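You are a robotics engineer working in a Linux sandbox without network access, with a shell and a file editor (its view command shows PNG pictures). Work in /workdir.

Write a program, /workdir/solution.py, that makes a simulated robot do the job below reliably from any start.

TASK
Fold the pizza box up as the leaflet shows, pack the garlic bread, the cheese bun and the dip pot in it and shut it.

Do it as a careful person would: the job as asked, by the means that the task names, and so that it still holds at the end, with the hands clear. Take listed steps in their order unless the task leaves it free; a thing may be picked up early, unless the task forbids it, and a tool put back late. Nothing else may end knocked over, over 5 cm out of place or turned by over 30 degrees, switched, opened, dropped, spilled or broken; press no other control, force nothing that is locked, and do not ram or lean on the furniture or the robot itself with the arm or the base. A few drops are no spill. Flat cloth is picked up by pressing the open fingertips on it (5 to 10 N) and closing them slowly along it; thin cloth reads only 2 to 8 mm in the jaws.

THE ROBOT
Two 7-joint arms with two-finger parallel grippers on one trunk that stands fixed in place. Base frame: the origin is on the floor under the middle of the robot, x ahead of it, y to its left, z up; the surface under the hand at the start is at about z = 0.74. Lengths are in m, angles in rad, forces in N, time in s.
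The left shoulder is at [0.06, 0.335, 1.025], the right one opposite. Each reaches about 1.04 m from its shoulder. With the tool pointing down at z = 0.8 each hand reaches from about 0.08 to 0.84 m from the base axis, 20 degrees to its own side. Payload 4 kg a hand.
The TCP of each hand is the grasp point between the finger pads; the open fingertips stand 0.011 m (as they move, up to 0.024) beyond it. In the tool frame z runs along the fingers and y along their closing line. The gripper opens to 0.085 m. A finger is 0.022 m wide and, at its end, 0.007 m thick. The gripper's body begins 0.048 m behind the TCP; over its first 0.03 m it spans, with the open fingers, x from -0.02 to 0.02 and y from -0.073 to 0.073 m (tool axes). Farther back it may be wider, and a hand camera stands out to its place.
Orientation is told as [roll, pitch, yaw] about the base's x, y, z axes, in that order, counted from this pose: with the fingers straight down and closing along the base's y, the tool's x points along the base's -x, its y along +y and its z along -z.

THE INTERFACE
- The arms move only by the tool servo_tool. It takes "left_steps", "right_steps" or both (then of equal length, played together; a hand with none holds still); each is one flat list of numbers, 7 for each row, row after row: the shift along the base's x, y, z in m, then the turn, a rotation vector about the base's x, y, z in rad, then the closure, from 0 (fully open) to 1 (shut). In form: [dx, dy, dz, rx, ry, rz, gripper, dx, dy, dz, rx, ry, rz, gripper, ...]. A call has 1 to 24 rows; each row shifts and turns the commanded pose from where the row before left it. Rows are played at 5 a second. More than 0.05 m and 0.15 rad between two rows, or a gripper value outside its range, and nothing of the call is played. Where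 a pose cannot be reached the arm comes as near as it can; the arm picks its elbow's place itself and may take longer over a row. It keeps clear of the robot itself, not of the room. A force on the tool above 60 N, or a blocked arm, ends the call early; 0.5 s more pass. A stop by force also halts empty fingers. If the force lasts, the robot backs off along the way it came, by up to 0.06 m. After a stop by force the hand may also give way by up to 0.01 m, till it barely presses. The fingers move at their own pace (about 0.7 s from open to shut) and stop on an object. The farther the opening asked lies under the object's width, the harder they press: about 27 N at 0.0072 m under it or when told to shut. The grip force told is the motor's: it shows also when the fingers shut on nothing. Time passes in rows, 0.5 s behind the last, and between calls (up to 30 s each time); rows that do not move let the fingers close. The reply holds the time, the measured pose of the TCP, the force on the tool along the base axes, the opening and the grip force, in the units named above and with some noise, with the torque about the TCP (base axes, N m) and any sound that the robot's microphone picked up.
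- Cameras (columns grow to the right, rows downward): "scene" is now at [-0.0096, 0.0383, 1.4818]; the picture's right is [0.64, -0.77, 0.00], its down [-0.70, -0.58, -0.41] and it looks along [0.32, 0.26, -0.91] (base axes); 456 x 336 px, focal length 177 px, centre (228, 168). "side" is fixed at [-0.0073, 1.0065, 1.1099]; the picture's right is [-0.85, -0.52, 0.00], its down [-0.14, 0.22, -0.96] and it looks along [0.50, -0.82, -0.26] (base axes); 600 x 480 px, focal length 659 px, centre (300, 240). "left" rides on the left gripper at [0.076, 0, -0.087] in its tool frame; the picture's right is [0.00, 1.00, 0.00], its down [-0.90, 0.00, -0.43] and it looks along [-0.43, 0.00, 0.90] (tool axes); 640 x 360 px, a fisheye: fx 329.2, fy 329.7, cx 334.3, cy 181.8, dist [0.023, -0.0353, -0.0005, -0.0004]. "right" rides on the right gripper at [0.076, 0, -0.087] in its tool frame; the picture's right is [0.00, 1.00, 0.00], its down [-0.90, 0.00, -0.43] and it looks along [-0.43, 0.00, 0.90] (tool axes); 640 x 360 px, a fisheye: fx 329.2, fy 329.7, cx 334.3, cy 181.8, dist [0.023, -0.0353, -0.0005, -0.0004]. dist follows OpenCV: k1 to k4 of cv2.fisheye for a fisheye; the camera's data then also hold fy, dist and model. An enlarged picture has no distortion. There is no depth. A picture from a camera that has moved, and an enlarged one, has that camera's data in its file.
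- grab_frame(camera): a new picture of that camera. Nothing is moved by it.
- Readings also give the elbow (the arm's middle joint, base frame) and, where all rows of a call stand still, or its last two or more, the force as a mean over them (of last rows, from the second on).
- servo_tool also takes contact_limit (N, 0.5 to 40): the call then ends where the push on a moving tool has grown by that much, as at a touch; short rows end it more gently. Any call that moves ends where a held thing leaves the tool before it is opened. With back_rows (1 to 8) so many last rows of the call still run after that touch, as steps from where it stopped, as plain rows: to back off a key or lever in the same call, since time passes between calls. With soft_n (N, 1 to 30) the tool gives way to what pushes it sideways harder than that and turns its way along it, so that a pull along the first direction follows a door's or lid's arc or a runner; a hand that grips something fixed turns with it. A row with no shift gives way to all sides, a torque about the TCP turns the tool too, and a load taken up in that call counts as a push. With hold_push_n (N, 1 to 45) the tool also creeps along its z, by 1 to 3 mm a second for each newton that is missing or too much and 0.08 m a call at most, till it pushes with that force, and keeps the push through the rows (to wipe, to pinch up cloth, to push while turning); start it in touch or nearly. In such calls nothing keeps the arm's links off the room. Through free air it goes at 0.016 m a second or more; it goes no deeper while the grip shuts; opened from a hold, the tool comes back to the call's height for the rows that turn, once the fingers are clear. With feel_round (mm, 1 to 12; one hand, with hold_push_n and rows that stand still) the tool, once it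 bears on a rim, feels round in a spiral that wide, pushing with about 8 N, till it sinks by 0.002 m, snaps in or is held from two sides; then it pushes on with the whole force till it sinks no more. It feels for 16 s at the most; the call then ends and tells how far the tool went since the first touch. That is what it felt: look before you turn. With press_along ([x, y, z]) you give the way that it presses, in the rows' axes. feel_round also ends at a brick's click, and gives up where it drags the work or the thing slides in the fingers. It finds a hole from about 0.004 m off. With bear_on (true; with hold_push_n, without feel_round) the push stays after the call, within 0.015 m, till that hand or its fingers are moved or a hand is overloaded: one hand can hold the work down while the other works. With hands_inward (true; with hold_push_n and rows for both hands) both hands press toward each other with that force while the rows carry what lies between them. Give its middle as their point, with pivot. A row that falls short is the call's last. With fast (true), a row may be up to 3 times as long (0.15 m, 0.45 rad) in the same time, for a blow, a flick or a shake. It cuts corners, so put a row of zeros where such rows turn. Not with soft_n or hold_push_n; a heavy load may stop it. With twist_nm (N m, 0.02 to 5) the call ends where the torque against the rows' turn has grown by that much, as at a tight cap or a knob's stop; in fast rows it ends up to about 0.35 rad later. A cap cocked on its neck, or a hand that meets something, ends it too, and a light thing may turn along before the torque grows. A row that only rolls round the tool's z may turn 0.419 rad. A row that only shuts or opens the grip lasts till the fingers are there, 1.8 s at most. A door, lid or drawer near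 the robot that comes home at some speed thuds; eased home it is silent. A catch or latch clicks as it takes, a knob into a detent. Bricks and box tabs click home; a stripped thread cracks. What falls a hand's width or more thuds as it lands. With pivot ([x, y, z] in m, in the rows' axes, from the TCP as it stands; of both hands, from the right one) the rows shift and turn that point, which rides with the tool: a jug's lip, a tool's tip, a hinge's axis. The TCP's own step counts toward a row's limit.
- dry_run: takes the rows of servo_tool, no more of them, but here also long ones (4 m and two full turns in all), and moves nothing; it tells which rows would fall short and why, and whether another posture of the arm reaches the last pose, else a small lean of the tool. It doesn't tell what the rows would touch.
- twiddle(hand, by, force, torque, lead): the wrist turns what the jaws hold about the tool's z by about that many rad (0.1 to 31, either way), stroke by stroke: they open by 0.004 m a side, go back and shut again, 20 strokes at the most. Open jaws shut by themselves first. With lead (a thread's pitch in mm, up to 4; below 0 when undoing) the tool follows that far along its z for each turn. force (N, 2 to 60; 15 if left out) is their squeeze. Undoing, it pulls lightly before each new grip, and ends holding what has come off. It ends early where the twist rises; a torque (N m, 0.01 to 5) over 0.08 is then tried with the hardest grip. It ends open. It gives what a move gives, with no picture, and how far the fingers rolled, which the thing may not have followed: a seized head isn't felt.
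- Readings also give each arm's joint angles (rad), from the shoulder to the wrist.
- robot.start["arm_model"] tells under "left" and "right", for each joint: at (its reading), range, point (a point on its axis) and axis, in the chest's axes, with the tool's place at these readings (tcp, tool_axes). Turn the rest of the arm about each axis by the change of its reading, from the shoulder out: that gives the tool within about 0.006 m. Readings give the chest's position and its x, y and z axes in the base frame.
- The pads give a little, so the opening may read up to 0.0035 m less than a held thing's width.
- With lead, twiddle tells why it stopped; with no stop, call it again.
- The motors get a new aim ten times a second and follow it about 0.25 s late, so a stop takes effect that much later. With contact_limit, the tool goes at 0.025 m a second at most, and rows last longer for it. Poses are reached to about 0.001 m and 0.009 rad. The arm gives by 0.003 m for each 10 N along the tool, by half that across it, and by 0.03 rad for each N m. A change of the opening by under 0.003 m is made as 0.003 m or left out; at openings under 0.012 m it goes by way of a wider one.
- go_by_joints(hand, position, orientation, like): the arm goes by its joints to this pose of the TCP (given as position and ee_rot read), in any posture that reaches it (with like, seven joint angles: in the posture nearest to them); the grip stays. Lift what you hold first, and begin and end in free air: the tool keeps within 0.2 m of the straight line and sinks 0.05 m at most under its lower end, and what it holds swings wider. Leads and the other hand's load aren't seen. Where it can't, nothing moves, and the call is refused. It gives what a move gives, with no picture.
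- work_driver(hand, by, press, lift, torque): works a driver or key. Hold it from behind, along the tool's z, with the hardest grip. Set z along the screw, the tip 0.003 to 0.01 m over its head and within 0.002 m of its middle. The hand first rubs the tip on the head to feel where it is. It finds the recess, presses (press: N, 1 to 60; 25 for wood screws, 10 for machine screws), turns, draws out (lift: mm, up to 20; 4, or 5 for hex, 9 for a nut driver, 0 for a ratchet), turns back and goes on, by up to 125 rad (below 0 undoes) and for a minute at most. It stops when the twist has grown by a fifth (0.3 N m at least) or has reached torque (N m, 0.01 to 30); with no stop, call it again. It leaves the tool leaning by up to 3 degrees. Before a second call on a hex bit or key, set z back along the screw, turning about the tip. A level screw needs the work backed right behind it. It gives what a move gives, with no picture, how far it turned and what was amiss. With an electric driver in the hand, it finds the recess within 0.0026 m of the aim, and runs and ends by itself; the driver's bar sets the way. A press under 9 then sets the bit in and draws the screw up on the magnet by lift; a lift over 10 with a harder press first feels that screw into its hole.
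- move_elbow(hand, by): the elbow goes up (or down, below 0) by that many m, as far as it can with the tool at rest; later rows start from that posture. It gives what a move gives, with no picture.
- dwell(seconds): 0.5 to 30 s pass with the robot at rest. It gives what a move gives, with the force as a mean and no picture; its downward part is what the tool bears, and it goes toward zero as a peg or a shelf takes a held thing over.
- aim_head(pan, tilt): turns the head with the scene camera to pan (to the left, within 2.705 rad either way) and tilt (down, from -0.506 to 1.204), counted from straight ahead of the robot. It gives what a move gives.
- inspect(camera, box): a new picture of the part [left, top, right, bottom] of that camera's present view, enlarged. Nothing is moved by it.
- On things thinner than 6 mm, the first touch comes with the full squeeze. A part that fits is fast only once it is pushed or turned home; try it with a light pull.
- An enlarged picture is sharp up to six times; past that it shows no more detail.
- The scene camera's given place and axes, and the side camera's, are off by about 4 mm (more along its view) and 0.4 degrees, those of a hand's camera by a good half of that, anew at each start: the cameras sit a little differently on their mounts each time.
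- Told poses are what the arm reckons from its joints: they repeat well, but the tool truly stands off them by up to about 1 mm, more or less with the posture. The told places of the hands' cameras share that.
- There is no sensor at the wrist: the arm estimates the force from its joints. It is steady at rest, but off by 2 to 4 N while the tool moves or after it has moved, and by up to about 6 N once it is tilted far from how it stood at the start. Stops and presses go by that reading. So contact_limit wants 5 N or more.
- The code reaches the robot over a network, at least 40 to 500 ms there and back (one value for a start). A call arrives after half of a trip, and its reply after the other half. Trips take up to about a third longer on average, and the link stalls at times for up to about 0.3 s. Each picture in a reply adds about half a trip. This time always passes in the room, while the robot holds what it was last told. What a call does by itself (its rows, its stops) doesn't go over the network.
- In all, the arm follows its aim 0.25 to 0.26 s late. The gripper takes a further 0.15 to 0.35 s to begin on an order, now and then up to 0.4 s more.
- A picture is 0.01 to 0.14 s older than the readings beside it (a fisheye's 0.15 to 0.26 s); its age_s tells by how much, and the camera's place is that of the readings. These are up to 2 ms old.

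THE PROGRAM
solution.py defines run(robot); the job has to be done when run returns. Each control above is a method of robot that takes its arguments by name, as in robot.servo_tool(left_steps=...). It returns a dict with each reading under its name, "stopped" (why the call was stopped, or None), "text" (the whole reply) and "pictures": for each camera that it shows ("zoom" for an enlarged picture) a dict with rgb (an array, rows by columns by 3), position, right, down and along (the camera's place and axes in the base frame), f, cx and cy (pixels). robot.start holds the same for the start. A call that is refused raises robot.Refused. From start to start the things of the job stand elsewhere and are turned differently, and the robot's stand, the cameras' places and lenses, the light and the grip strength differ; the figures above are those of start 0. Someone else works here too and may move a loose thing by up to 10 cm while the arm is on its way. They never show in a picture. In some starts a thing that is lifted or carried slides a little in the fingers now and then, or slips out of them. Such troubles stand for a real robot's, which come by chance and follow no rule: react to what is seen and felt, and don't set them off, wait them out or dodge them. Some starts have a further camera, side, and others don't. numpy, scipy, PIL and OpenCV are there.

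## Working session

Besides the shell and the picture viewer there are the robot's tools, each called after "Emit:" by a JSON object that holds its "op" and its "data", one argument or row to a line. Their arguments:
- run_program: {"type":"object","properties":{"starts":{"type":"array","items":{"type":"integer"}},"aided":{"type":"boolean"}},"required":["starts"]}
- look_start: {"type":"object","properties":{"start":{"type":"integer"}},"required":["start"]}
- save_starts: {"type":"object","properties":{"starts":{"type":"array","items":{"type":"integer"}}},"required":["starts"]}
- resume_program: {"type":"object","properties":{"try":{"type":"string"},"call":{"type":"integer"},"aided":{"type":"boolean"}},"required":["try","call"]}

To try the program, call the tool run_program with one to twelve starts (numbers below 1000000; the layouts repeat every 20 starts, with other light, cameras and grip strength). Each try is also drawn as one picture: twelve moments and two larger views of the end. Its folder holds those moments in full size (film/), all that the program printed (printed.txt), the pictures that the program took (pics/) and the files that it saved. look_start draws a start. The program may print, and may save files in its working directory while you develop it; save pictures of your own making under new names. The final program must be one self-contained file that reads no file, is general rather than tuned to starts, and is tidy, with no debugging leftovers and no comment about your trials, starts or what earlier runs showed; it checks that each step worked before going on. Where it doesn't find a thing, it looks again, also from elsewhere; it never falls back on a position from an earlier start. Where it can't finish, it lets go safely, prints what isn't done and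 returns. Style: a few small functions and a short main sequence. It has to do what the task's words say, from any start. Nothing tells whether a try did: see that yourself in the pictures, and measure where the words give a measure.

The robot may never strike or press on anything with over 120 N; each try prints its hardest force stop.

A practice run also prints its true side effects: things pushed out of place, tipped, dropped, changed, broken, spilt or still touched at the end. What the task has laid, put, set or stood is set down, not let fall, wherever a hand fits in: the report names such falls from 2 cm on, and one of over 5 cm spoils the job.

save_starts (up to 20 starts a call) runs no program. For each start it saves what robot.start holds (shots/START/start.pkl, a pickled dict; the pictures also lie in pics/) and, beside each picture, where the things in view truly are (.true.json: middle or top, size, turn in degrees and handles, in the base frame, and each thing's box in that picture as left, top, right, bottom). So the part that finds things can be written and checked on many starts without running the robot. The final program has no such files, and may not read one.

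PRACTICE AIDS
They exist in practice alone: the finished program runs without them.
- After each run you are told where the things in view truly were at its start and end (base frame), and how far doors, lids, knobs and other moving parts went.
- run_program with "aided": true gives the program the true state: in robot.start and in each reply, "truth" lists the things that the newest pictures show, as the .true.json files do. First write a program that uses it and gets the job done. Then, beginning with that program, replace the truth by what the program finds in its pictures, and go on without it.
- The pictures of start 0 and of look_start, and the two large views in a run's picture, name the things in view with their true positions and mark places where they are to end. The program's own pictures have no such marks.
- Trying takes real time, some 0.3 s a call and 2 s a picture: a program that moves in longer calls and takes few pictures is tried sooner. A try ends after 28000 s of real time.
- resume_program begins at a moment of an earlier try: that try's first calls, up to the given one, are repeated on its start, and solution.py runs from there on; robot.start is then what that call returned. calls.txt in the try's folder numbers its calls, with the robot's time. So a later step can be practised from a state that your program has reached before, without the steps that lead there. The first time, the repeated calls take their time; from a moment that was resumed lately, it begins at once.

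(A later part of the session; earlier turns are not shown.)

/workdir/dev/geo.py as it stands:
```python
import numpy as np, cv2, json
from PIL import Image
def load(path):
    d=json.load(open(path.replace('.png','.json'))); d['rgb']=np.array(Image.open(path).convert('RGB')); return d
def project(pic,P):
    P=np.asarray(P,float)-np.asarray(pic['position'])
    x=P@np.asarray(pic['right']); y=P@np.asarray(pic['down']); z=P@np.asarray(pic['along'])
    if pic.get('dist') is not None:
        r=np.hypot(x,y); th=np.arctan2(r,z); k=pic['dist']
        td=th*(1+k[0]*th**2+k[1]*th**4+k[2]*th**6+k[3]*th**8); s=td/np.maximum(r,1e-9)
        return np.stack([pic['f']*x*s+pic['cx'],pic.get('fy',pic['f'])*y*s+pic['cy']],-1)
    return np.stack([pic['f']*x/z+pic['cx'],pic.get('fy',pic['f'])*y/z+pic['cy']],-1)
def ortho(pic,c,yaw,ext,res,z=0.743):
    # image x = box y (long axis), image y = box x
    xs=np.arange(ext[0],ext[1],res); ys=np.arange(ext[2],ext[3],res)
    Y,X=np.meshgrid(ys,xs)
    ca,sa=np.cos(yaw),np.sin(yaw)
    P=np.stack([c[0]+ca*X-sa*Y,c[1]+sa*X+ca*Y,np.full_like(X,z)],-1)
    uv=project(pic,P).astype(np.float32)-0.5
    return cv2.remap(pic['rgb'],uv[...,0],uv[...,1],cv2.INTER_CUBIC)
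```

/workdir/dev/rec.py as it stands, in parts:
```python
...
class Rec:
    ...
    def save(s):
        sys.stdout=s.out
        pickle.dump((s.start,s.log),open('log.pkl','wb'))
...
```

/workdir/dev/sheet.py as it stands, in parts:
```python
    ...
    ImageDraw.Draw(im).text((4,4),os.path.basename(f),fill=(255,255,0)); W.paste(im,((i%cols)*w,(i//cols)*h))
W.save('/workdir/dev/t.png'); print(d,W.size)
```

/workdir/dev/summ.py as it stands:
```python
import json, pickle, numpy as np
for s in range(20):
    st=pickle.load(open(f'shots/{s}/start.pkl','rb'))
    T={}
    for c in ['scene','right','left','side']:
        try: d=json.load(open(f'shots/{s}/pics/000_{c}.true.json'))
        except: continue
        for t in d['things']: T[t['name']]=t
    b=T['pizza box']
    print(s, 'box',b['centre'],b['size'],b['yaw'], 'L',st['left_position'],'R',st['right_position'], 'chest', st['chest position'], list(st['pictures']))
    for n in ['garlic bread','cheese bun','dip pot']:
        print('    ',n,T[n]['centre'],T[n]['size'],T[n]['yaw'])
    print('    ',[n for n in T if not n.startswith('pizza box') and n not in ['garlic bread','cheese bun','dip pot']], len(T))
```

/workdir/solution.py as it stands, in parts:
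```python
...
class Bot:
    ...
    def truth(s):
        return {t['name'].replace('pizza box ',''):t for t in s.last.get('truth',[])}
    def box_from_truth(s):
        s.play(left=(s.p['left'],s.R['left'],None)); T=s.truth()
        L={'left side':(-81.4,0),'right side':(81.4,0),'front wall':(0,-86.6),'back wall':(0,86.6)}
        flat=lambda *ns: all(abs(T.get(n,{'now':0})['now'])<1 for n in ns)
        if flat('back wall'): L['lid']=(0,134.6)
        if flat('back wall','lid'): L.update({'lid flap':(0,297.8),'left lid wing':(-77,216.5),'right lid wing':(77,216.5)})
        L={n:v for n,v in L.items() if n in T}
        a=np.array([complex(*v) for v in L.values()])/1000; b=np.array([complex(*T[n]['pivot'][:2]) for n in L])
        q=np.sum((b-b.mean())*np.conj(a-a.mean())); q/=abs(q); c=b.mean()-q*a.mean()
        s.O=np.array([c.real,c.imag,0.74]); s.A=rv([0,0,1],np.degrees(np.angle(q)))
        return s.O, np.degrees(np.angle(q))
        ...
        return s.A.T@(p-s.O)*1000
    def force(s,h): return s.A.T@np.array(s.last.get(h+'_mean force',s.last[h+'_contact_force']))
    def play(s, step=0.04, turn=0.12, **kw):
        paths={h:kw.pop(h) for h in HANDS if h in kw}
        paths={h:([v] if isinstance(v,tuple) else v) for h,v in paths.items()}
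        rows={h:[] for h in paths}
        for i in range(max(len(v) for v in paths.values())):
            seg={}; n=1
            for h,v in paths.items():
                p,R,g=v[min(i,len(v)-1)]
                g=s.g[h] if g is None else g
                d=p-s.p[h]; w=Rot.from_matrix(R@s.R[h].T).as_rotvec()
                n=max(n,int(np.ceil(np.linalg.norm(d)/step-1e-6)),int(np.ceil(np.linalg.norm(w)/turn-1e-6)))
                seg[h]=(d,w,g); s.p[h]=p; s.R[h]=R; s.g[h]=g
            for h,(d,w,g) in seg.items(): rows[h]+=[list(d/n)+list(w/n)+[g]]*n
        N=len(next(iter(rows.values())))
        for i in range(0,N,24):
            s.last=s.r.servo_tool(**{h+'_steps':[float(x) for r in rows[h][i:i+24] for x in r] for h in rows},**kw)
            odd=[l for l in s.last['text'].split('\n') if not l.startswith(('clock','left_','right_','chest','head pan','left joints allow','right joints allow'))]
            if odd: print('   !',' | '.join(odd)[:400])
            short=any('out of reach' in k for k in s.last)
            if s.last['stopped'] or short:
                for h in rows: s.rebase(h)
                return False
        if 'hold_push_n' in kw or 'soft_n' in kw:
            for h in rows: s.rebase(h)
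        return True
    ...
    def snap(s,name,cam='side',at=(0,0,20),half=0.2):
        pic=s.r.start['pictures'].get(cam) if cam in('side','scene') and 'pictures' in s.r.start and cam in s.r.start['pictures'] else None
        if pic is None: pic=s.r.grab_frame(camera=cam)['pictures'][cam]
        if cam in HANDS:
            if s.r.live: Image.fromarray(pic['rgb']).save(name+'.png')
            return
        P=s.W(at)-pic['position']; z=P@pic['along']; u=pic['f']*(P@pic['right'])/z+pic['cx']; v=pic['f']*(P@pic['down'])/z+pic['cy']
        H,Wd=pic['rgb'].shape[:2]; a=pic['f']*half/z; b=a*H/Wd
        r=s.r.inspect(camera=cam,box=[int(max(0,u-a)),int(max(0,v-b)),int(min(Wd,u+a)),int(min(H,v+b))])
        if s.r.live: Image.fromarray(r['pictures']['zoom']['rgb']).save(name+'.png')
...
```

View /workdir/start0/pics/000_side.png

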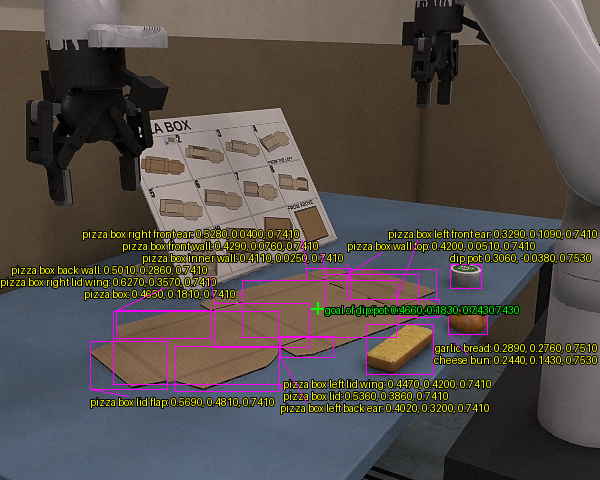

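```bash
cd /workdir && python3 -c "
import pickle,json
import numpy as np
d=pickle.load(open('shots/12/start.pkl','rb'))
print(d.keys())
print(json.dumps(d['arm_model'],default=lambda o:np.asarray(o).tolist())[:4000])
for s in range(20):
    d=pickle.load(open(f'shots/{s}/start.pkl','rb'))
    print(s,np.round(d['left_joint angles'],2),np.round(d['right_joint angles'],2),np.round(d['chest position'],3), np.round(d['left_position'],2), np.round(d['right_position'],2), list(d['pictures']))
"; python3 dev/summ.py; ls runs/015_start12 runs/015_start12/pics; cat runs/015_start12/printed.txt
```

```text
dict_keys(['stopped', 'text', 'clock', 'left_position', 'left_ee_rot', 'left_contact_force', 'left_moment', 'left_opening', 'left_grasp_force', 'left_joint angles', 'left_elbow', 'right_position', 'right_ee_rot', 'right_contact_force', 'right_moment', 'right_opening', 'right_grasp_force', 'right_joint angles', 'right_elbow', 'chest position', 'chest axes', 'head pan, tilt', 'pictures', 'arm_model'])
{"left": {"at": [-0.25691, 0.67387, -1.06901, 1.41703, 0.58905, 1.39295, 2.32076], "range": [[-3.05433, 3.05433], [-2.19911, 2.19911], [-3.05433, 3.05433], [0.03491, 2.53073], [-3.05433, 3.05433], [-2.04204, 2.04204], [-3.05433, 3.05433]], "point": [[0.06, 0.33, -0.1284], [0.0586, 0.3352, 0.0], [0.184, 0.3747, 0.1644], [0.3075, 0.404, 0.3323], [0.4441, 0.25, 0.2989], [0.5151, 0.1737, 0.2801], [0.515, 0.1736, 0.1127]], "axis": [[0.0, 0.0, -1.0], [-0.2541, 0.9672, 0.0], [0.6035, 0.1586, 0.7814], [0.5403, 0.6393, -0.5471], [0.6718, -0.7192, -0.177], [0.7308, 0.6826, -0.0002], [-0.0002, -0.0001, -1.0]], "slides": [false, false, false, false, false, false, false], "tcp": [0.5149, 0.1736, -0.0294], "tool_axes": [[-1.0, -0.0014, 0.0002], [-0.0014, 1.0, -0.0001], [-0.0002, -0.0001, -1.0]]},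 "right": {"at": [-0.5613, 0.62046, -1.31441, 1.48597, 0.60161, 1.49313, 2.38848], "range": [[-3.05433, 3.05433], [-2.19911, 2.19911], [-3.05433, 3.05433], [0.03491, 2.53073], [-3.05433, 3.05433], [-2.04204, 2.04204], [-3.05433, 3.05433]], "point": [[0.06, -0.33, -0.1284], [0.0571, -0.3346, 0.0], [0.1573, -0.4051, 0.1712], [0.2574, -0.4661, 0.3459], [0.406, -0.3203, 0.3333], [0.483, -0.2481, 0.325], [0.4831, -0.2483, 0.1576]], "axis": [[0.0, 0.0, 1.0], [0.5323, 0.8466, 0.0], [-0.4922, 0.3095, -0.8136], [-0.5313, 0.6336, 0.5624], [-0.7288, -0.6803, 0.0779], [-0.6825, 0.7309, -0.0023], [-0.0013, 0.002, 1.0]], "slides": [false, false, false, false, false, false, false], "tcp": [0.4833, -0.2486, 0.0155], "tool_axes": [[-1.0, 0.0019, -0.0013], [0.0019, 1.0, -0.002], [0.0013, -0.002, -1.0]]}}
0 [ 0.02  0.61  0.74  1.37 -0.41  1.32 -2.41] [ 0.68  0.31 -0.1   1.5   0.03  1.34  2.36] [-0.     0.     1.025] [0.53 0.53 0.98] [ 0.37 -0.03  1.04] ['scene', 'right', 'left', 'side']
1 [-0.2   0.35 -0.56  1.45  0.19  1.39  2.77] [-0.54  0.59 -1.28  1.44  0.56  1.52  2.42] [-0.     0.     1.025] [0.48 0.25 1.06] [ 0.49 -0.24  1.05] ['scene', 'right', 'left', 'side']
2 [-0.2   0.52 -0.86  1.33  0.4   1.46  2.51] [-0.24  0.51 -0.86  1.38  0.39  1.42  2.53] [0.    0.    1.025] [0.51 0.19 1.05] [ 0.5  -0.2   1.04] ['scene', 'right', 'left', 'side']
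3 [ 0.12  0.36 -0.53  1.47  0.18  1.36  2.48] [-0.49  0.46 -0.96  1.61  0.39  1.28  2.61] [ 0.    -0.     1.025] [0.44 0.12 1.04] [ 0.47 -0.26  1.  ] ['scene', 'right', 'left', 'side']
4 [-0.13  0.39 -0.52  1.49  0.2   1.31  2.74] [-0.26  0.56 -0.86  1.51  0.43  1.27  2.48] [-0.    -0.     1.025] [0.49 0.23 1.03] [ 0.5  -0.2   0.99] ['scene', 'right', 'left', 'side']
5 [ 0.03  0.36 -0.64  1.48  0.22  1.37  2.46] [ 0.44  0.6   0.9   1.37 -0.46  1.39 -2.69] [-0.    -0.     1.025] [0.44 0.13 1.05] [ 0.56 -0.36  1.  ] ['scene', 'right', 'left', 'side']
6 [-0.24  0.45 -0.72  1.51  0.3   1.29  2.63] [ 0.12  0.4  -0.61  1.42  0.23  1.39  2.42] [-0.    -0.     1.025] [0.49 0.23 1.01] [ 0.45 -0.11  1.05] ['scene', 'right', 'left', 'side']
7 [-0.16  0.34 -0.85  1.46  0.26  1.46  2.45] [-0.66  0.57 -1.37  1.47  0.56  1.54  2.46] [0.    0.    1.025] [0.43 0.16 1.08] [ 0.47 -0.27  1.07] ['scene', 'right', 'left', 'side']
8 [-0.18  0.5  -0.72  1.49  0.34  1.28  2.56] [-0.39  0.56 -1.09  1.42  0.5   1.45  2.45] [-0.    -0.     1.025] [0.5 0.2 1. ] [ 0.5  -0.22  1.04] ['scene', 'right', 'left', 'side']
9 [ 0.32  0.39 -0.35  1.35  0.13  1.43  2.47] [-0.43  0.58 -1.09  1.52  0.52  1.36  2.44] [ 0.    -0.     1.025] [0.45 0.09 1.06] [ 0.49 -0.23  1.01] ['scene', 'right', 'left', 'side']
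10 [ 0.35  0.48 -0.39  1.42  0.19  1.28  2.38] [ 0.51  0.37  1.    1.51 -0.31  1.43 -2.63] [0.    0.    1.025] [0.46 0.06 1.  ] [ 0.48 -0.41  1.06] ['scene', 'right', 'left', 'side']
11 [ 0.12  0.34 -0.52  1.43  0.17  1.42  2.5 ] [-0.78  0.67 -1.52  1.61  0.67  1.5   2.37] [0.    0.    1.025] [0.44 0.13 1.07] [ 0.46 -0.3   1.03] ['scene', 'right', 'left', 'side']
12 [-0.26  0.67 -1.07  1.42  0.59  1.39  2.32] [-0.56  0.62 -1.31  1.48  0.6   1.49  2.39] [-0.     0.     1.025] [0.52 0.17 1.  ] [ 0.48 -0.25  1.04] ['scene', 'right', 'left', 'side']
13 [ 0.01  0.52 -0.61  1.29  0.3   1.42  2.54] [-0.3   0.28 -0.88  1.54  0.21  1.43  2.55] [ 0.    -0.     1.025] [0.52 0.15 1.03] [ 0.42 -0.19  1.08] ['scene', 'right', 'left', 'side']
14 [ 0.06  0.51 -0.48  1.36  0.24  1.33  2.59] [-0.7   0.58 -1.4   1.49  0.57  1.55  2.46] [0.    0.    1.025] [0.52 0.16 1.01] [ 0.46 -0.28  1.07] ['scene', 'right', 'left', 'side']
15 [-0.54  0.41 -1.01  1.48  0.35  1.45  2.66] [-0.2   0.54 -0.86  1.34  0.4   1.44  2.49] [-0.    -0.     1.025] [0.47 0.27 1.07] [ 0.51 -0.19  1.04] ['scene', 'right', 'left', 'side']
16 [ 0.41  0.5  -0.34  1.44  0.17  1.23  2.38] [ 0.45  0.49  1.08  1.37 -0.43  1.53 -2.56] [-0.    -0.     1.025] [0.46 0.05 0.98] [ 0.51 -0.42  1.07] ['scene', 'right', 'left', 'side']
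17 [ 0.5   0.48  0.83  1.5  -0.36  1.32 -2.78] [ 0.65  0.31 -0.14  1.54  0.05  1.29  2.35] [-0.    -0.     1.025] [0.53 0.34 1.01] [ 0.37 -0.04  1.03] ['scene', 'right', 'left', 'side']
18 [ 0.74  0.38 -0.09  1.48  0.04  1.28  2.31] [ 0.7   0.37  1.3   1.55 -0.36  1.49 -2.52] [-0.    -0.     1.025] [0.38 0.   1.02] [ 0.45 -0.41  1.08] ['scene', 'right', 'left', 'side']
19 [ 0.19  0.6   0.87  1.41 -0.46  1.34 -2.45] [ 0.7   0.32 -0.09  1.45  0.03  1.37  2.35] [-0.     0.     1.025] [0.54 0.48 0.98] [ 0.38 -0.02  1.05] ['scene', 'right', 'left', 'side']
0 box [0.465, 0.181, 0.741] [0.163, 0.173, 0.003] -19.0 L [0.5344, 0.5304, 0.9768] R [0.3747, -0.0331, 1.0431] chest [-0.0001, 0.0, 1.0247] ['scene', 'right', 'left', 'side']
     garlic bread [0.289, 0.276, 0.751] [0.118, 0.042, 0.022] -94.0
     cheese bun [0.244, 0.143, 0.753] [0.054, 0.054, 0.026] -46.0
     dip pot [0.306, -0.038, 0.753] [0.05, 0.05, 0.027] 166.0
     [] 16
1 box [0.669, -0.014, 0.741] [0.163, 0.173, 0.003] -178.0 L [0.4836, 0.2481, 1.0564] R [0.4855, -0.2442, 1.0546] chest [-0.0001, 0.0002, 1.0249] ['scene', 'right', 'left', 'side']
     garlic bread [0.487, 0.177, 0.751] [0.118, 0.042, 0.022] 25.0
     cheese bun [0.43, 0.066, 0.753] [0.054, 0.054, 0.026] -160.0
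     dip pot [0.447, -0.147, 0.753] [0.05, 0.05, 0.027] -94.0
     [] 16
2 box [0.633, -0.053, 0.741] [0.163, 0.173, 0.003] 168.0 L [0.5097, 0.1873, 1.0486] R [0.505, -0.2008, 1.0401] chest [0.0001, 0.0001, 1.0247] ['scene', 'right', 'left', 'side']
     garlic bread [0.469, 0.117, 0.751] [0.118, 0.042, 0.022] -92.0
     cheese bun [0.426, -0.019, 0.753] [0.054, 0.054, 0.026] 141.0
     dip pot [0.43, -0.161, 0.753] [0.05, 0.05, 0.027] 55.0
     [] 16
3 box [0.484, -0.042, 0.741] [0.163, 0.173, 0.003] -161.0 L [0.4429, 0.1228, 1.045] R [0.4749, -0.265, 1.0049] chest [0.0, -0.0, 1.0249] ['scene', 'right', 'left', 'side']
     garlic bread [0.404, 0.215, 0.751] [0.118, 0.042, 0.022] -82.0
     cheese bun [0.286, -0.094, 0.753] [0.054, 0.054, 0.026] 84.0
     dip pot [0.315, -0.179, 0.753] [0.05, 0.05, 0.027] 63.0
     [] 16
4 box [0.573, 0.148, 0.741] [0.163, 0.173, 0.003] 28.0 L [0.492, 0.2299, 1.0254] R [0.5041, -0.2036, 0.9856] chest [-0.0001, -0.0, 1.0246] ['scene', 'right', 'left', 'side']
     garlic bread [0.373, 0.185, 0.751] [0.118, 0.042, 0.022] -73.0
     cheese bun [0.467, -0.105, 0.753] [0.054, 0.054, 0.026] 22.0
     dip pot [0.411, -0.246, 0.753] [0.05, 0.05, 0.027] -47.0
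     [] 16
5 box [0.664, -0.052, 0.741] [0.163, 0.173, 0.003] -180.0 L [0.4402, 0.133, 1.0483] R [0.5604, -0.3637, 1.0025] chest [-0.0002, -0.0, 1.0247] ['scene', 'right', 'left', 'side']
     garlic bread [0.465, 0.168, 0.751] [0.118, 0.042, 0.022] 45.0
     cheese bun [0.464, -0.123, 0.753] [0.054, 0.054, 0.026] 86.0
     dip pot [0.429, -0.321, 0.753] [0.05, 0.05, 0.027] -31.0
     [] 16
6 box [0.497, 0.044, 0.741] [0.163, 0.173, 0.003] -172.0 L [0.4947, 0.2261, 1.0133] R [0.4475, -0.1072, 1.0509] chest [-0.0002, -0.0001, 1.0248] ['scene', 'right', 'left', 'side']
     garlic bread [0.406, 0.319, 0.751] [0.118, 0.042, 0.022] 70.0
     cheese bun [0.319, 0.005, 0.753] [0.054, 0.054, 0.026] 13.0
     dip pot [0.346, -0.17, 0.753] [0.05, 0.05, 0.027] -59.0
     [] 16
7 box [0.526, -0.073, 0.741] [0.163, 0.173, 0.003] 178.0 L [0.4328, 0.1568, 1.0792] R [0.4702, -0.2732, 1.0674] chest [0.0, 0.0, 1.025] ['scene', 'right', 'left', 'side']
     garlic bread [0.349, 0.13, 0.751] [0.118, 0.042, 0.022] -99.0
     cheese bun [0.342, -0.089, 0.753] [0.054, 0.054, 0.026] -100.0
     dip pot [0.341, -0.173, 0.753] [0.05, 0.05, 0.027] 42.0
     [] 16
8 box [0.463, 0.09, 0.741] [0.163, 0.173, 0.003] -174.0 L [0.504, 0.2027, 0.9978] R [0.4977, -0.2182, 1.0396] chest [-0.0001, -0.0, 1.0248] ['scene', 'right', 'left', 'side']
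     garlic bread [0.236, 0.094, 0.751] [0.118, 0.042, 0.022] -81.0
     cheese bun [0.253, -0.045, 0.753] [0.054, 0.054, 0.026] 25.0
     dip pot [0.229, -0.185, 0.753] [0.05, 0.05, 0.027] 29.0
     [] 16
9 box [0.588, -0.084, 0.741] [0.163, 0.173, 0.003] -170.0 L [0.4513, 0.0879, 1.0614] R [0.4936, -0.2285, 1.0098] chest [0.0001, -0.0002, 1.0247] ['scene', 'right', 'left', 'side']
     garlic bread [0.438, 0.129, 0.751] [0.118, 0.042, 0.022] -83.0
     cheese bun [0.421, -0.037, 0.753] [0.054, 0.054, 0.026] 175.0
     dip pot [0.438, -0.249, 0.753] [0.05, 0.05, 0.027] 177.0
     [] 16
10 box [0.626, -0.079, 0.741] [0.163, 0.173, 0.003] -8.0 L [0.4568, 0.0572, 0.9999] R [0.4776, -0.4064, 1.06] chest [0.0001, 0.0001, 1.0246] ['scene', 'right', 'left', 'side']
     garlic bread [0.449, -0.06, 0.751] [0.118, 0.042, 0.022] -124.0
     cheese bun [0.45, -0.186, 0.753] [0.054, 0.054, 0.026] -156.0
     dip pot [0.436, -0.271, 0.753] [0.05, 0.05, 0.027] 24.0
     [] 16
11 box [0.581, -0.094, 0.741] [0.163, 0.173, 0.003] 168.0 L [0.4416, 0.1275, 1.0671] R [0.4557, -0.2961, 1.0317] chest [0.0001, 0.0, 1.0247] ['scene', 'right', 'left', 'side']
     garlic bread [0.418, 0.065, 0.751] [0.118, 0.042, 0.022] -105.0
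     cheese bun [0.404, -0.244, 0.753] [0.054, 0.054, 0.026] 57.0
     dip pot [0.395, -0.066, 0.753] [0.05, 0.05, 0.027] 47.0
     [] 16
12 box [0.462, 0.018, 0.741] [0.163, 0.173, 0.003] -4.0 L [0.515, 0.1737, 0.9956] R [0.4834, -0.2486, 1.0403] chest [-0.0, 0.0001, 1.0248] ['scene', 'right', 'left', 'side']
     garlic bread [0.308, 0.176, 0.751] [0.118, 0.042, 0.022] -97.0
     cheese bun [0.381, -0.257, 0.753] [0.054, 0.054, 0.026] 124.0
     dip pot [0.282, -0.022, 0.753] [0.05, 0.05, 0.027] 155.0
     [] 16
13 box [0.601, -0.115, 0.741] [0.163, 0.173, 0.003] 164.0 L [0.521, 0.1543, 1.0347] R [0.4177, -0.1916, 1.0777] chest [0.0, -0.0, 1.0248] ['scene', 'right', 'left', 'side']
     garlic bread [0.468, 0.137, 0.751] [0.118, 0.042, 0.022] -71.0
     cheese bun [0.426, 0.003, 0.753] [0.054, 0.054, 0.026] 141.0
     dip pot [0.4, -0.163, 0.753] [0.05, 0.05, 0.027] -101.0
     [] 16
14 box [0.512, -0.015, 0.741] [0.163, 0.173, 0.003] 160.0 L [0.5201, 0.1587, 1.0092] R [0.4649, -0.2811, 1.0678] chest [0.0001, 0.0002, 1.0246] ['scene', 'right', 'left', 'side']
     garlic bread [0.337, 0.134, 0.751] [0.118, 0.042, 0.022] -73.0
     cheese bun [0.286, -0.088, 0.753] [0.054, 0.054, 0.026] -69.0
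     dip pot [0.28, -0.311, 0.753] [0.05, 0.05, 0.027] 108.0
     [] 16
15 box [0.549, 0.014, 0.741] [0.163, 0.173, 0.003] 163.0 L [0.47, 0.2731, 1.0668] R [0.5108, -0.1852, 1.0403] chest [-0.0002, -0.0001, 1.0247] ['scene', 'right', 'left', 'side']
     garlic bread [0.351, 0.239, 0.751] [0.118, 0.042, 0.022] -91.0
     cheese bun [0.346, 0.071, 0.753] [0.054, 0.054, 0.026] -39.0
     dip pot [0.339, -0.163, 0.753] [0.05, 0.05, 0.027] 104.0
     [] 16
16 box [0.423, -0.126, 0.741] [0.163, 0.173, 0.003] 165.0 L [0.4573, 0.047, 0.9823] R [0.5107, -0.4179, 1.0694] chest [-0.0, -0.0002, 1.0249] ['scene', 'right', 'left', 'side']
     garlic bread [0.322, 0.117, 0.751] [0.118, 0.042, 0.022] 102.0
     cheese bun [0.239, -0.111, 0.753] [0.054, 0.054, 0.026] -23.0
     dip pot [0.212, -0.236, 0.753] [0.05, 0.05, 0.027] 104.0
     ['leaflet'] 16
17 box [0.588, 0.139, 0.741] [0.163, 0.173, 0.003] 164.0 L [0.526, 0.3408, 1.0062] R [0.3749, -0.0374, 1.029] chest [-0.0001, -0.0001, 1.0248] ['scene', 'right', 'left', 'side']
     garlic bread [0.425, 0.228, 0.751] [0.118, 0.042, 0.022] -102.0
     cheese bun [0.377, 0.106, 0.753] [0.054, 0.054, 0.026] -54.0
     dip pot [0.334, -0.056, 0.753] [0.05, 0.05, 0.027] -36.0
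     [] 16
18 box [0.553, -0.122, 0.741] [0.163, 0.173, 0.003] -179.0 L [0.3761, 0.002, 1.0176] R [0.447, -0.4128, 1.0785] chest [-0.0, -0.0001, 1.0249] ['scene', 'right', 'left', 'side']
     garlic bread [0.412, 0.064, 0.751] [0.118, 0.042, 0.022] -112.0
     cheese bun [0.383, -0.305, 0.753] [0.054, 0.054, 0.026] -94.0
     dip pot [0.376, -0.221, 0.753] [0.05, 0.05, 0.027] 103.0
     [] 16
19 box [0.515, 0.169, 0.741] [0.163, 0.173, 0.003] 177.0 L [0.54, 0.4796, 0.9845] R [0.3752, -0.024, 1.0523] chest [-0.0001, 0.0001, 1.025] ['scene', 'right', 'left', 'side']
     garlic bread [0.323, 0.339, 0.751] [0.118, 0.042, 0.022] 79.0
     cheese bun [0.334, 0.025, 0.753] [0.054, 0.054, 0.026] -69.0
     dip pot [0.334, -0.16, 0.753] [0.05, 0.05, 0.027] -161.0
     [] 16
runs/015_start12:
a.png
b.png
calls.txt
film
film.png
log.pkl
pics
printed.txt
solution.py

runs/015_start12/pics:
000_left.json
000_left.png
000_right.json
000_right.png
000_scene.json
000_scene.png
000_side.json
000_side.png
023_zoom.json
023_zoom.png
035_zoom.json
035_zoom.png
   ! left hand out of reach, approached as far as the arm can: row 13 (row 13: joint 7 at its end (1 is at the shoulder); short by 0.011 m and 0.087 rad)
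#5 push L[36.7 61.4 39.4] F[2.2 1.7 0.4] o0 R[-117.7    5.3    0.3] F[-4.9 -0.2  6.5] o61 box[11.5  1.9  2. ] y-3.0 t0 
#6 top R[-105.6    4.1   25.5] F[-1.5 -0.3  0.8] o60 box[14.5  2.1  2. ] y-3.0 t0 
#7 rel box[14.5  2.1  2. ] y-3.0 t0 
#8 over L[42.4 61.3 39.4] F[ 2.8  2.4 -1.2] o0 R[-64.2   4.4  32.5] F[-0.9  0.1  0.2] o40 box[14.5  2.1  2. ] y-3.0 t0 
#9 done box[14.5  2.1  2. ] y-3.0 t0 
   ! right hand out of reach, approached as far as the arm can: row 3 (row 3: joint 7 at its end (1 is at the shoulder); short by 0.033 m and 0.017 rad)
   ! right hand out of reach, approached as far as the arm can: row 3 (row 3: joint 7 at its end (1 is at the shoulder); short by 0.004 m and 0.017 rad)
   ! right hand out of reach, approached as far as the arm can: row 2 (row 2: joint 7 at its end (1 is at the shoulder); short by 0.003 m and 0.0 rad)
#13 push L[-21.2  54.8 111.7] F[0.8 2.1 0.9] o0 R[30.3 -0.  75.2] F[-0.1 -0.   1.8] o60 box[-0.3  0.3  2. ] y-3.0 t0 
   ! right hand out of reach, approached as far as the arm can: row 1 (row 1: joint 7 at its end (1 is at the shoulder); short by 0.027 m and 0.017 rad)
#14 top R[31.1 -3.1 66.3] F[ -2.3  -2.8 -12.7] o60 box[-0.3  0.3  2. ] y-3.0 t0 
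   ! right hand out of reach, approached as far as the arm can: row 1 (row 1: joint 7 at its end (1 is at the shoulder); short by 0.003 m and 0.0 rad)
#15 rel box[-0.3  0.3  2. ] y-3.0 t0 
   ! right hand out of reach, approached as far as the arm can: row 1 (row 1: joint 7 at its end (1 is at the shoulder); short by 0.005 m and 0.017 rad)
#16 over L[-21.5  45.4  82.2] F[ 4.3  6.7 20.8] o0 R[21.8 -5.2 57.4] F[ -4.8  -5.9 -18.7] o60 box[-0.3  0.3  2. ] y-3.0 t0 
   ! right hand out of reach, approached as far as the arm can: row 1 (row 1: joint 7 at its end (1 is at the shoulder); short by 0.005 m and 0.017 rad)
#17 done box[-0.3  0.3  2. ] y-3.0 t0 
   ! left hand out of reach, approached as far as the arm can: row 2 (row 2: joint 7 at its end (1 is at the shoulder); short by 0.005 m and 0.035 rad)
#22 ear L[-18.7  42.9  24.2] F[1.7 0.7 2.1] o0 R[-38.  -78.1  18.8] F[-0.4 -0.   0.8] o0 box[-0.3  0.3  2. ] y-3.0 t0 
#23 done box[-0.3  0.3  2. ] y-3.0 t0 
   ! right hand out of reach, approached as far as the arm can: row 2 (row 2: joint 6, 7 at its end (1 is at the shoulder); short by 0.035 m and 0.0 rad)
   ! right hand out of reach, approached as far as the arm can: row 1 (row 1: joint 6, 7 at its end (1 is at the shoulder); short by 0.004 m and 0.0 rad)
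   ! right hand out of reach, approached as far as the arm can: row 1 (row 1: joint 6, 7 at its end (1 is at the shoulder); short by 0.01 m and 0.0 rad)
#26 ear L[-16.3  40.8  94.2] F[-0.2  0.6  2.1] o0 R[  -1.  -114.6   77.6] F[-0.4  0.8  1.1] o0 box[-0.3  0.3  2. ] y-3.0 t0 
   ! left hand out of reach, approached as far as the arm can: row 1 (row 1: joint 7 at its end (1 is at the shoulder); short by 0.012 m and 0.017 rad) | right hand out of reach, approached as far as the arm can: row 1 (row 1: joint 6, 7 at its end (1 is at the shoulder); short by 0.009 m and 0.0 rad)
#27 done box[-0.3  0.3  2. ] y-3.0 t0 
```

```bash
cd /workdir && cat > dev/ov.py <<'E'
import sys; sys.path.insert(0,'dev')
from geo import *
import glob
tiles=[]
for s in range(20):
    pic=load(glob.glob(f'shots/{s}/pics/*scene.png')[0])
    xs=np.arange(1.05,0.1,-0.004); ys=np.arange(0.8,-0.8,-0.004)
    Y,X=np.meshgrid(ys,xs); P=np.stack([X,Y,np.full_like(X,0.74)],-1)
    uv=project(pic,P).astype(np.float32)-0.5
    im=cv2.remap(pic['rgb'],uv[...,0],uv[...,1],cv2.INTER_LINEAR)
    im=(255*(im/255.)**0.7).astype(np.uint8)
    for x in (0.3,0.5,0.7): cv2.line(im,(0,int((1.05-x)/0.004)),(8,int((1.05-x)/0.004)),(255,255,0),1)
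    cv2.drawMarker(im,(200,int(0.55/0.004)),(255,0,0),0,8)
    cv2.putText(im,str(s),(12,20),0,0.6,(255,255,0),2)
    tiles.append(im)
Image.fromarray(np.vstack([np.hstack(tiles[i*4:i*4+4]) for i in range(5)])).save('dev/t.png')
E
python3 dev/ov.py
```

```text
(no output)
```

View /workdir/dev/t.png

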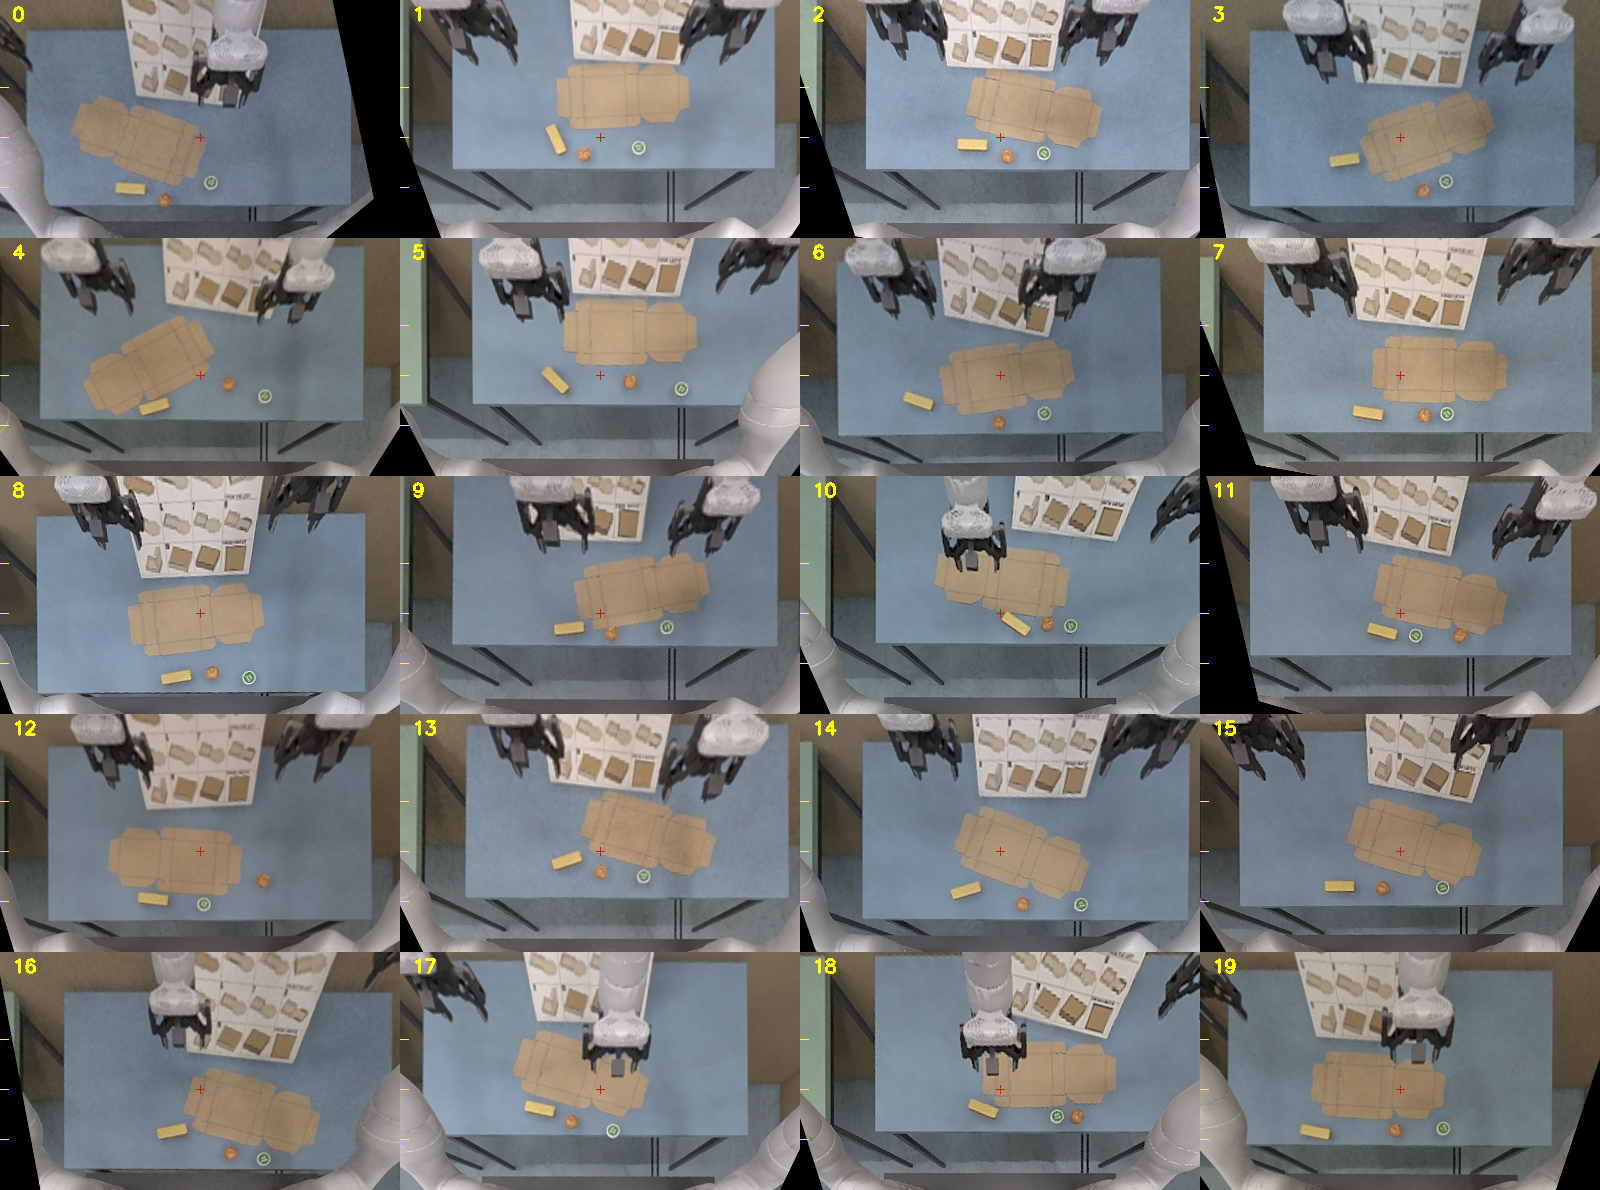

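```bash
cd /workdir && cat > dev/lib2.py <<'E'
import numpy as np, cv2
from PIL import Image
from scipy.spatial.transform import Rotation as Rot
np.set_printoptions(precision=1, suppress=True, linewidth=200)
DOWN = np.diag([-1.0, 1.0, -1.0])
TABLE = 740.0
class Trouble(Exception): pass
def rotv(v): return Rot.from_rotvec(np.radians(v)).as_matrix()
def cs(a): return np.array([np.cos(np.radians(a)), np.sin(np.radians(a))])
def tip_reach(w): return float(np.sqrt(57.15**2-(w/2-5.27)**2)-32.8)
def at(x, y, z, yaw, lean=(0, 0), w=0):
    """mid point between the fingertips, yaw, lean of the top toward (x, y), opening"""
    return np.array([x, y, z, yaw, *lean, w], float)
def turn_of(p): return rotv([-p[5], p[4], 0]) @ rotv([0, 0, p[3]]) @ DOWN
def pad_at(x, y, z, out, yaw, lean=(0, 0), w=60):
    """pose whose outer pad (toward out) has its inner tip edge at x, y, z"""
    p = at(x, y, z, yaw, lean, w); a = turn_of(p)[:, 1]
    p[:3] -= a*np.sign(a[:2] @ out)*w/2
    return p
class Bot:
    def __init__(s, robot):
        s.r = robot; s.last = robot.start; s.aim = {}; s.w = {}; s.n = 0; s.T = {}
        s.note(robot.start)
        for h in ('left', 'right'): s.rebase(h); s.w[h] = min(85, s.last[h+'_opening']*1000)
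    def note(s, r):
        s.last = r
        s.T.update({t['name'].replace('pizza box ', ''): t for t in r.get('truth', [])})
        s.seen = {t['name'].replace('pizza box ', '') for t in r.get('truth', [])}
        return r
    def call(s, name, **kw):
        s.n += 1
        return s.note(getattr(s.r, name)(**kw))
    def measured(s, h): return np.array(s.last[h+'_position'])*1000, Rot.from_euler('xyz', s.last[h+'_ee_rot']).as_matrix() @ DOWN
    def rebase(s, h): s.aim[h] = s.measured(h)
    def set_frame(s, x, y, yaw):
        """box centre and the heading of box y (deg, 0 = lid to the left)"""
        s.m = 1 if np.cos(np.radians(yaw)) > 0 else -1
        s.O = np.array([x, y, TABLE]); s.yaw = yaw
        s.A = rotv([0, 0, yaw]) @ np.diag([s.m, 1, 1])
        s.hand = dict(zip(('lid', 'front'), ('left', 'right')[::s.m]))
    def world(s, p):
        R = s.A @ turn_of(p) @ np.diag([1, s.m, 1])
        return s.O + s.A @ p[:3] - R[:, 2]*tip_reach(p[6]), R
    def now(s, role, measured=False):
        h = s.hand[role]; P, R = s.measured(h) if measured else s.aim[h]
        w = min(85, s.last[h+'_opening']*1000) if measured else s.w[h]
        tip = s.A.T @ (P + R[:, 2]*tip_reach(w) - s.O)
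        R = s.A.T @ R @ np.diag([1, s.m, 1]); up = -R[:, 2]
        lean = up[:2]/np.sinc(np.arccos(min(1, up[2]))/np.pi)*180/np.pi
        Z = rotv([-lean[1], lean[0], 0]).T @ R @ DOWN
        guess = (137-np.degrees(s.last[h+'_joint angles'][6]))*(1 if role == 'lid' else -1)
        yaw = guess + (np.degrees(np.arctan2(Z[1, 0], Z[0, 0]))-guess+180) % 360-180
        return at(*tip, yaw, lean, w)
    def move(s, step=40, turn=8, must=True, opts={}, **paths):
        paths = {k: np.atleast_2d(v) for k, v in paths.items()}
        cur = {k: s.now(k) for k in paths}; rows = {k: [] for k in paths}
        for i in range(max(map(len, paths.values()))):
            goal = {k: v[min(i, len(v)-1)] for k, v in paths.items()}
            n = max(max(np.linalg.norm((goal[k]-cur[k])[:3])/step, np.linalg.norm((goal[k]-cur[k])[3:6])/turn, 1) for k in paths)
            n = int(np.ceil(n-1e-6))
            for k in paths:
                h = s.hand[k]
                for t in np.arange(1, n+1)/n:
                    p = cur[k]+(goal[k]-cur[k])*t; P, R = s.world(p)
                    rows[k].append([*(P-s.aim[h][0])/1000, *Rot.from_matrix(R @ s.aim[h][1].T).as_rotvec(), float(np.clip(1-p[6]/85, 0, 1))])
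                    s.aim[h] = P, R; s.w[h] = p[6]
            cur = goal
        for i in range(0, len(next(iter(rows.values()))), 24):
            r = s.call('servo_tool', **{s.hand[k]+'_steps': np.ravel(v[i:i+24]).tolist() for k, v in rows.items()}, **opts)
            odd = [l for l in r['text'].split('\n') if not l.startswith(('clock', 'left_', 'right_', 'chest', 'head pan', 'left joints allow', 'right joints allow'))]
            if odd: print('   !', s.n, ' | '.join(odd)[:300])
            if r['stopped'] or any('out of reach' in k for k in r):
                for k in paths: s.rebase(s.hand[k])
                if must: s.show('ABORT'); raise Trouble('move')
                return False
        return True
    def force(s, role):
        h = s.hand[role]
        return s.A.T @ np.array(s.last.get(h+'_mean force', s.last[h+'_contact_force']))
    # ---- dev
    def true_frame(s):
        T = s.T
        L = {'left side': (-81.4, 0), 'right side': (81.4, 0), 'front wall': (0, -86.6), 'back wall': (0, 86.6)}
        flat = lambda *ns: all(abs(T[n]['now']) < 1 for n in ns)
        if flat('back wall'): L['lid'] = (0, 134.6)
        if flat('back wall', 'lid'): L.update({'lid flap': (0, 297.8), 'left lid wing': (-77, 216.5), 'right lid wing': (77, 216.5)})
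        L = {n: v for n, v in L.items() if n in s.seen}
        if len(L) < 2:
            b = T['pizza box']; return b['centre'][0]*1000, b['centre'][1]*1000, b['yaw']
        a = np.array([complex(*v) for v in L.values()]); b = np.array([complex(*T[n]['pivot'][:2]) for n in L])*1000
        q = np.sum((b-b.mean())*np.conj(a-a.mean())); q /= abs(q); c = b.mean()-q*a.mean()
        return c.real, c.imag, np.degrees(np.angle(q))
    def look(s): s.set_frame(*s.true_frame())
    def angles(s):
        out = {}
        for n, t in s.T.items():
            if 'now' in t:
                k = n.replace('left', 'near' if s.m > 0 else 'far').replace('right', 'far' if s.m > 0 else 'near')
                out[''.join(w[0] for w in k.split())] = t['now']
        return out
    def show(s, tag='', roles=('lid', 'front'), q=False):
        out = [f"#{s.n} {tag}"]
        for k in roles:
            p = s.now(k, True)
            out.append(f"{k[0].upper()}{p[:3]} F{s.force(k).round().astype(int)} o{p[6]:.0f}")
            if q: out.append(f"q{np.array(s.last[s.hand[k]+'_joint angles'])}")
        x, y, yaw = s.true_frame(); d = s.A.T @ (np.array([x, y, TABLE])-s.O)
        out.append(f"box{d[:2]} {(yaw-s.yaw+180) % 360-180:.1f}d t{s.T['pizza box']['tilt']}")
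        out.append(' '.join(f"{k}={v:.0f}" for k, v in sorted(s.angles().items()) if abs(v) >= 0.5 and (not s.watch or k in s.watch)))
        print(' '.join(out))
    watch = ()
    def snap(s, name, cam='side', at=(0, 0, 20), half=200):
        if cam in s.hand:
            Image.fromarray(s.call('grab_frame', camera=s.hand[cam])['pictures'][s.hand[cam]]['rgb']).save(name+'.png'); return
        if not hasattr(s, 'cams'): s.cams = dict(s.r.start.get('pictures') or {})
        if cam not in s.cams: s.cams[cam] = s.call('grab_frame', camera=cam)['pictures'][cam]
        pic = s.cams[cam]
        P = (s.O+s.A @ at)/1000-pic['position']; z = P @ pic['along']; u = pic['f']*(P @ pic['right'])/z+pic['cx']; v = pic['f']*(P @ pic['down'])/z+pic['cy']
        H, W = pic['rgb'].shape[:2]; a = pic['f']*half/1000/z; b = a*H/W
        r = s.call('inspect', camera=cam, box=[int(max(0, u-a)), int(max(0, v-b)), int(min(W, u+a)), int(min(H, v+b))])
        Image.fromarray(r['pictures']['zoom']['rgb']).save(name+'.png')
def run(robot):
    b = Bot(robot)
    b.call('dwell', seconds=0.5); b.look()
    try: main(b)
    except Trouble as e: print('TROUBLE', e)
E
cat > dev/steps.py <<'E'
HOLD = {'lid': (90, (0, 25)), 'front': (-90, (0, -25))}
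OTHER = {'lid': 'front', 'front': 'lid'}
def hold_at(role, x, y, z): return at(x, y, z, *HOLD[role])
def raised(p, z): q = p.copy(); q[2] = z; return q
def slide(b, goal):
    spots = {'front': (0, -40), 'lid': (0, 216)}
    P = lambda z: {k: hold_at(k, *v, z) for k, v in spots.items()}
    b.move(**P(120)); b.move(**P(12)); b.move(step=4, **P(-1)); b.show('press', q=True)
    x, y, yaw = b.O[0], b.O[1], b.yaw; d = (goal[2]-yaw+180) % 360-180
    A0, O0 = b.A.copy(), b.O.copy(); paths = {k: [] for k in spots}
    for t in np.linspace(0, 1, 6)[1:]:
        R = A0.T @ rotv([0, 0, d*t]) @ A0; o = A0.T @ np.array([goal[0]-x, goal[1]-y, 0])*t
        for k, v in spots.items():
            p = hold_at(k, *(o+R @ [*v, -1])); p[3] += d*t*b.m; p[4:6] = R[:2, :2] @ p[4:6]; paths[k].append(p)
    b.move(step=10, **paths); b.set_frame(*goal); b.show('slid', q=True)
    b.move(**P(90)); b.look()
def raise_flap(b, role, hinge, out, yaw, L, hold, final, dr=13.5, top=36, zc=None):
    out = np.array(out, float); hold = np.array(hold, float); other = OTHER[role]
    p = lambda d, z, l=4, w=60: pad_at(*(hinge+out*d), z, out, yaw, out*l, w)
    h = lambda k, z=-10: hold_at(other, *(hold+out*k), z)
    go = lambda a, c, **k: b.move(**{role: a, other: c}, **k)
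    go([p(L+6, 90), p(L+6, 10)], [h(0, 90), h(0, 12)])
    go(p(L+6, -1), h(0), step=4); b.show('down', q=True)
    go([p(L, -1), p(L-dr, -1)], [h(0), h(dr*0.8)], step=5); b.show('push')
    arc = lambda a, dr, dz=0, l=4, w=60: p(L*cs(a)[0]-dr, L*cs(a)[1]-dz, l, w)
    go([arc(a, dr, a*0.05) for a in range(4, top+1, 4)], h(dr*0.8)); b.show('top')
    go([arc(top-10, 8), arc(top-18, 0), arc(top-22, -7), p(L+6, 1.5, 10)], [h(7), h(3), h(0)], step=5); b.show('rel', [])
    if final is None: return
    zc = zc or L*0.7
    d = -(zc-1.5)*np.tan(np.radians(final-90))+1.5/cs(final-90)[0]-3
    go([p(L-2, 1.5, 10)]+[arc(a, 6, 10, 10) for a in (20, 30, 40, 50)]+[p(L*0.35, L*0.6, 10, 45), p(0, zc, 4, 40), p(d, zc, 4, 40)], [h(0), h(5)], step=6); b.show('over')
    go([p(d+12, zc, 4, 40), p(14, zc, 4, 40), p(14, 90, 4, 40)], [h(3), h(0), h(0, 90)], step=10); b.show('done', [])
def ear(b, role, s, e, final, hold, yaw):
    H = np.array([s*81.4, e*83.3]); other = OTHER[role]
    def p(a, z=20, r=42):
        c, sn = cs(a); t = np.array([-s*sn, e*c]); n = np.array([s*c, e*sn])
        return at(*(H+t*r+n*(1.5+10*abs(n[0])+11*abs(n[1]))), z, yaw)
    h = lambda z: hold_at(other, *hold, z)
    go = lambda a, c, **k: b.move(**{role: a, other: c}, **k)
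    go([p(-20, 90), p(-20)], [h(90), h(12)])
    go(p(-15), h(-5), step=5)
    go([p(a) for a in list(range(0, final, 15))+[final]], h(-5), step=12); b.show('ear')
    go([p(100), p(75), p(75, 90)], [h(-5), h(-5), h(90)], step=15); b.show('done', [])
E
cat > dev/e3.py <<'E'
def main(b):
    b.show('start', q=True)
    slide(b, (470, 100*-b.m, 0 if b.m > 0 else 180))
    raise_flap(b, 'front', (-81.4, 0), (-1, 0), -90, 48, (55, 0), 115)
    b.look()
    b.move(front=at(0, -150, 120, -90), lid=hold_at('lid', 0, 100, 120))
    b.move(front=at(80, -150, 120, -90), lid=hold_at('lid', -45, 100, 120))
    raise_flap(b, 'front', (81.4, 0), (1, 0), -90, 48, (-45, 0), 115)
    b.snap('a', 'side', (0, -40, 20), 200)
    b.look()
    b.move(front=at(80, -150, 100, -90), lid=hold_at('lid', 0, 40, 100))
    for s in (1, -1): ear(b, 'front', s, -1, 118, (0, 40), -90)
    b.snap('b', 'side', (0, -40, 20), 200)
E
cat > dev/mk.sh <<'E'
#!/bin/bash
cd /workdir; cat dev/lib2.py dev/steps.py dev/$1 > solution.py
E
dev/mk.sh e3.py
```

```text
(no output)
```

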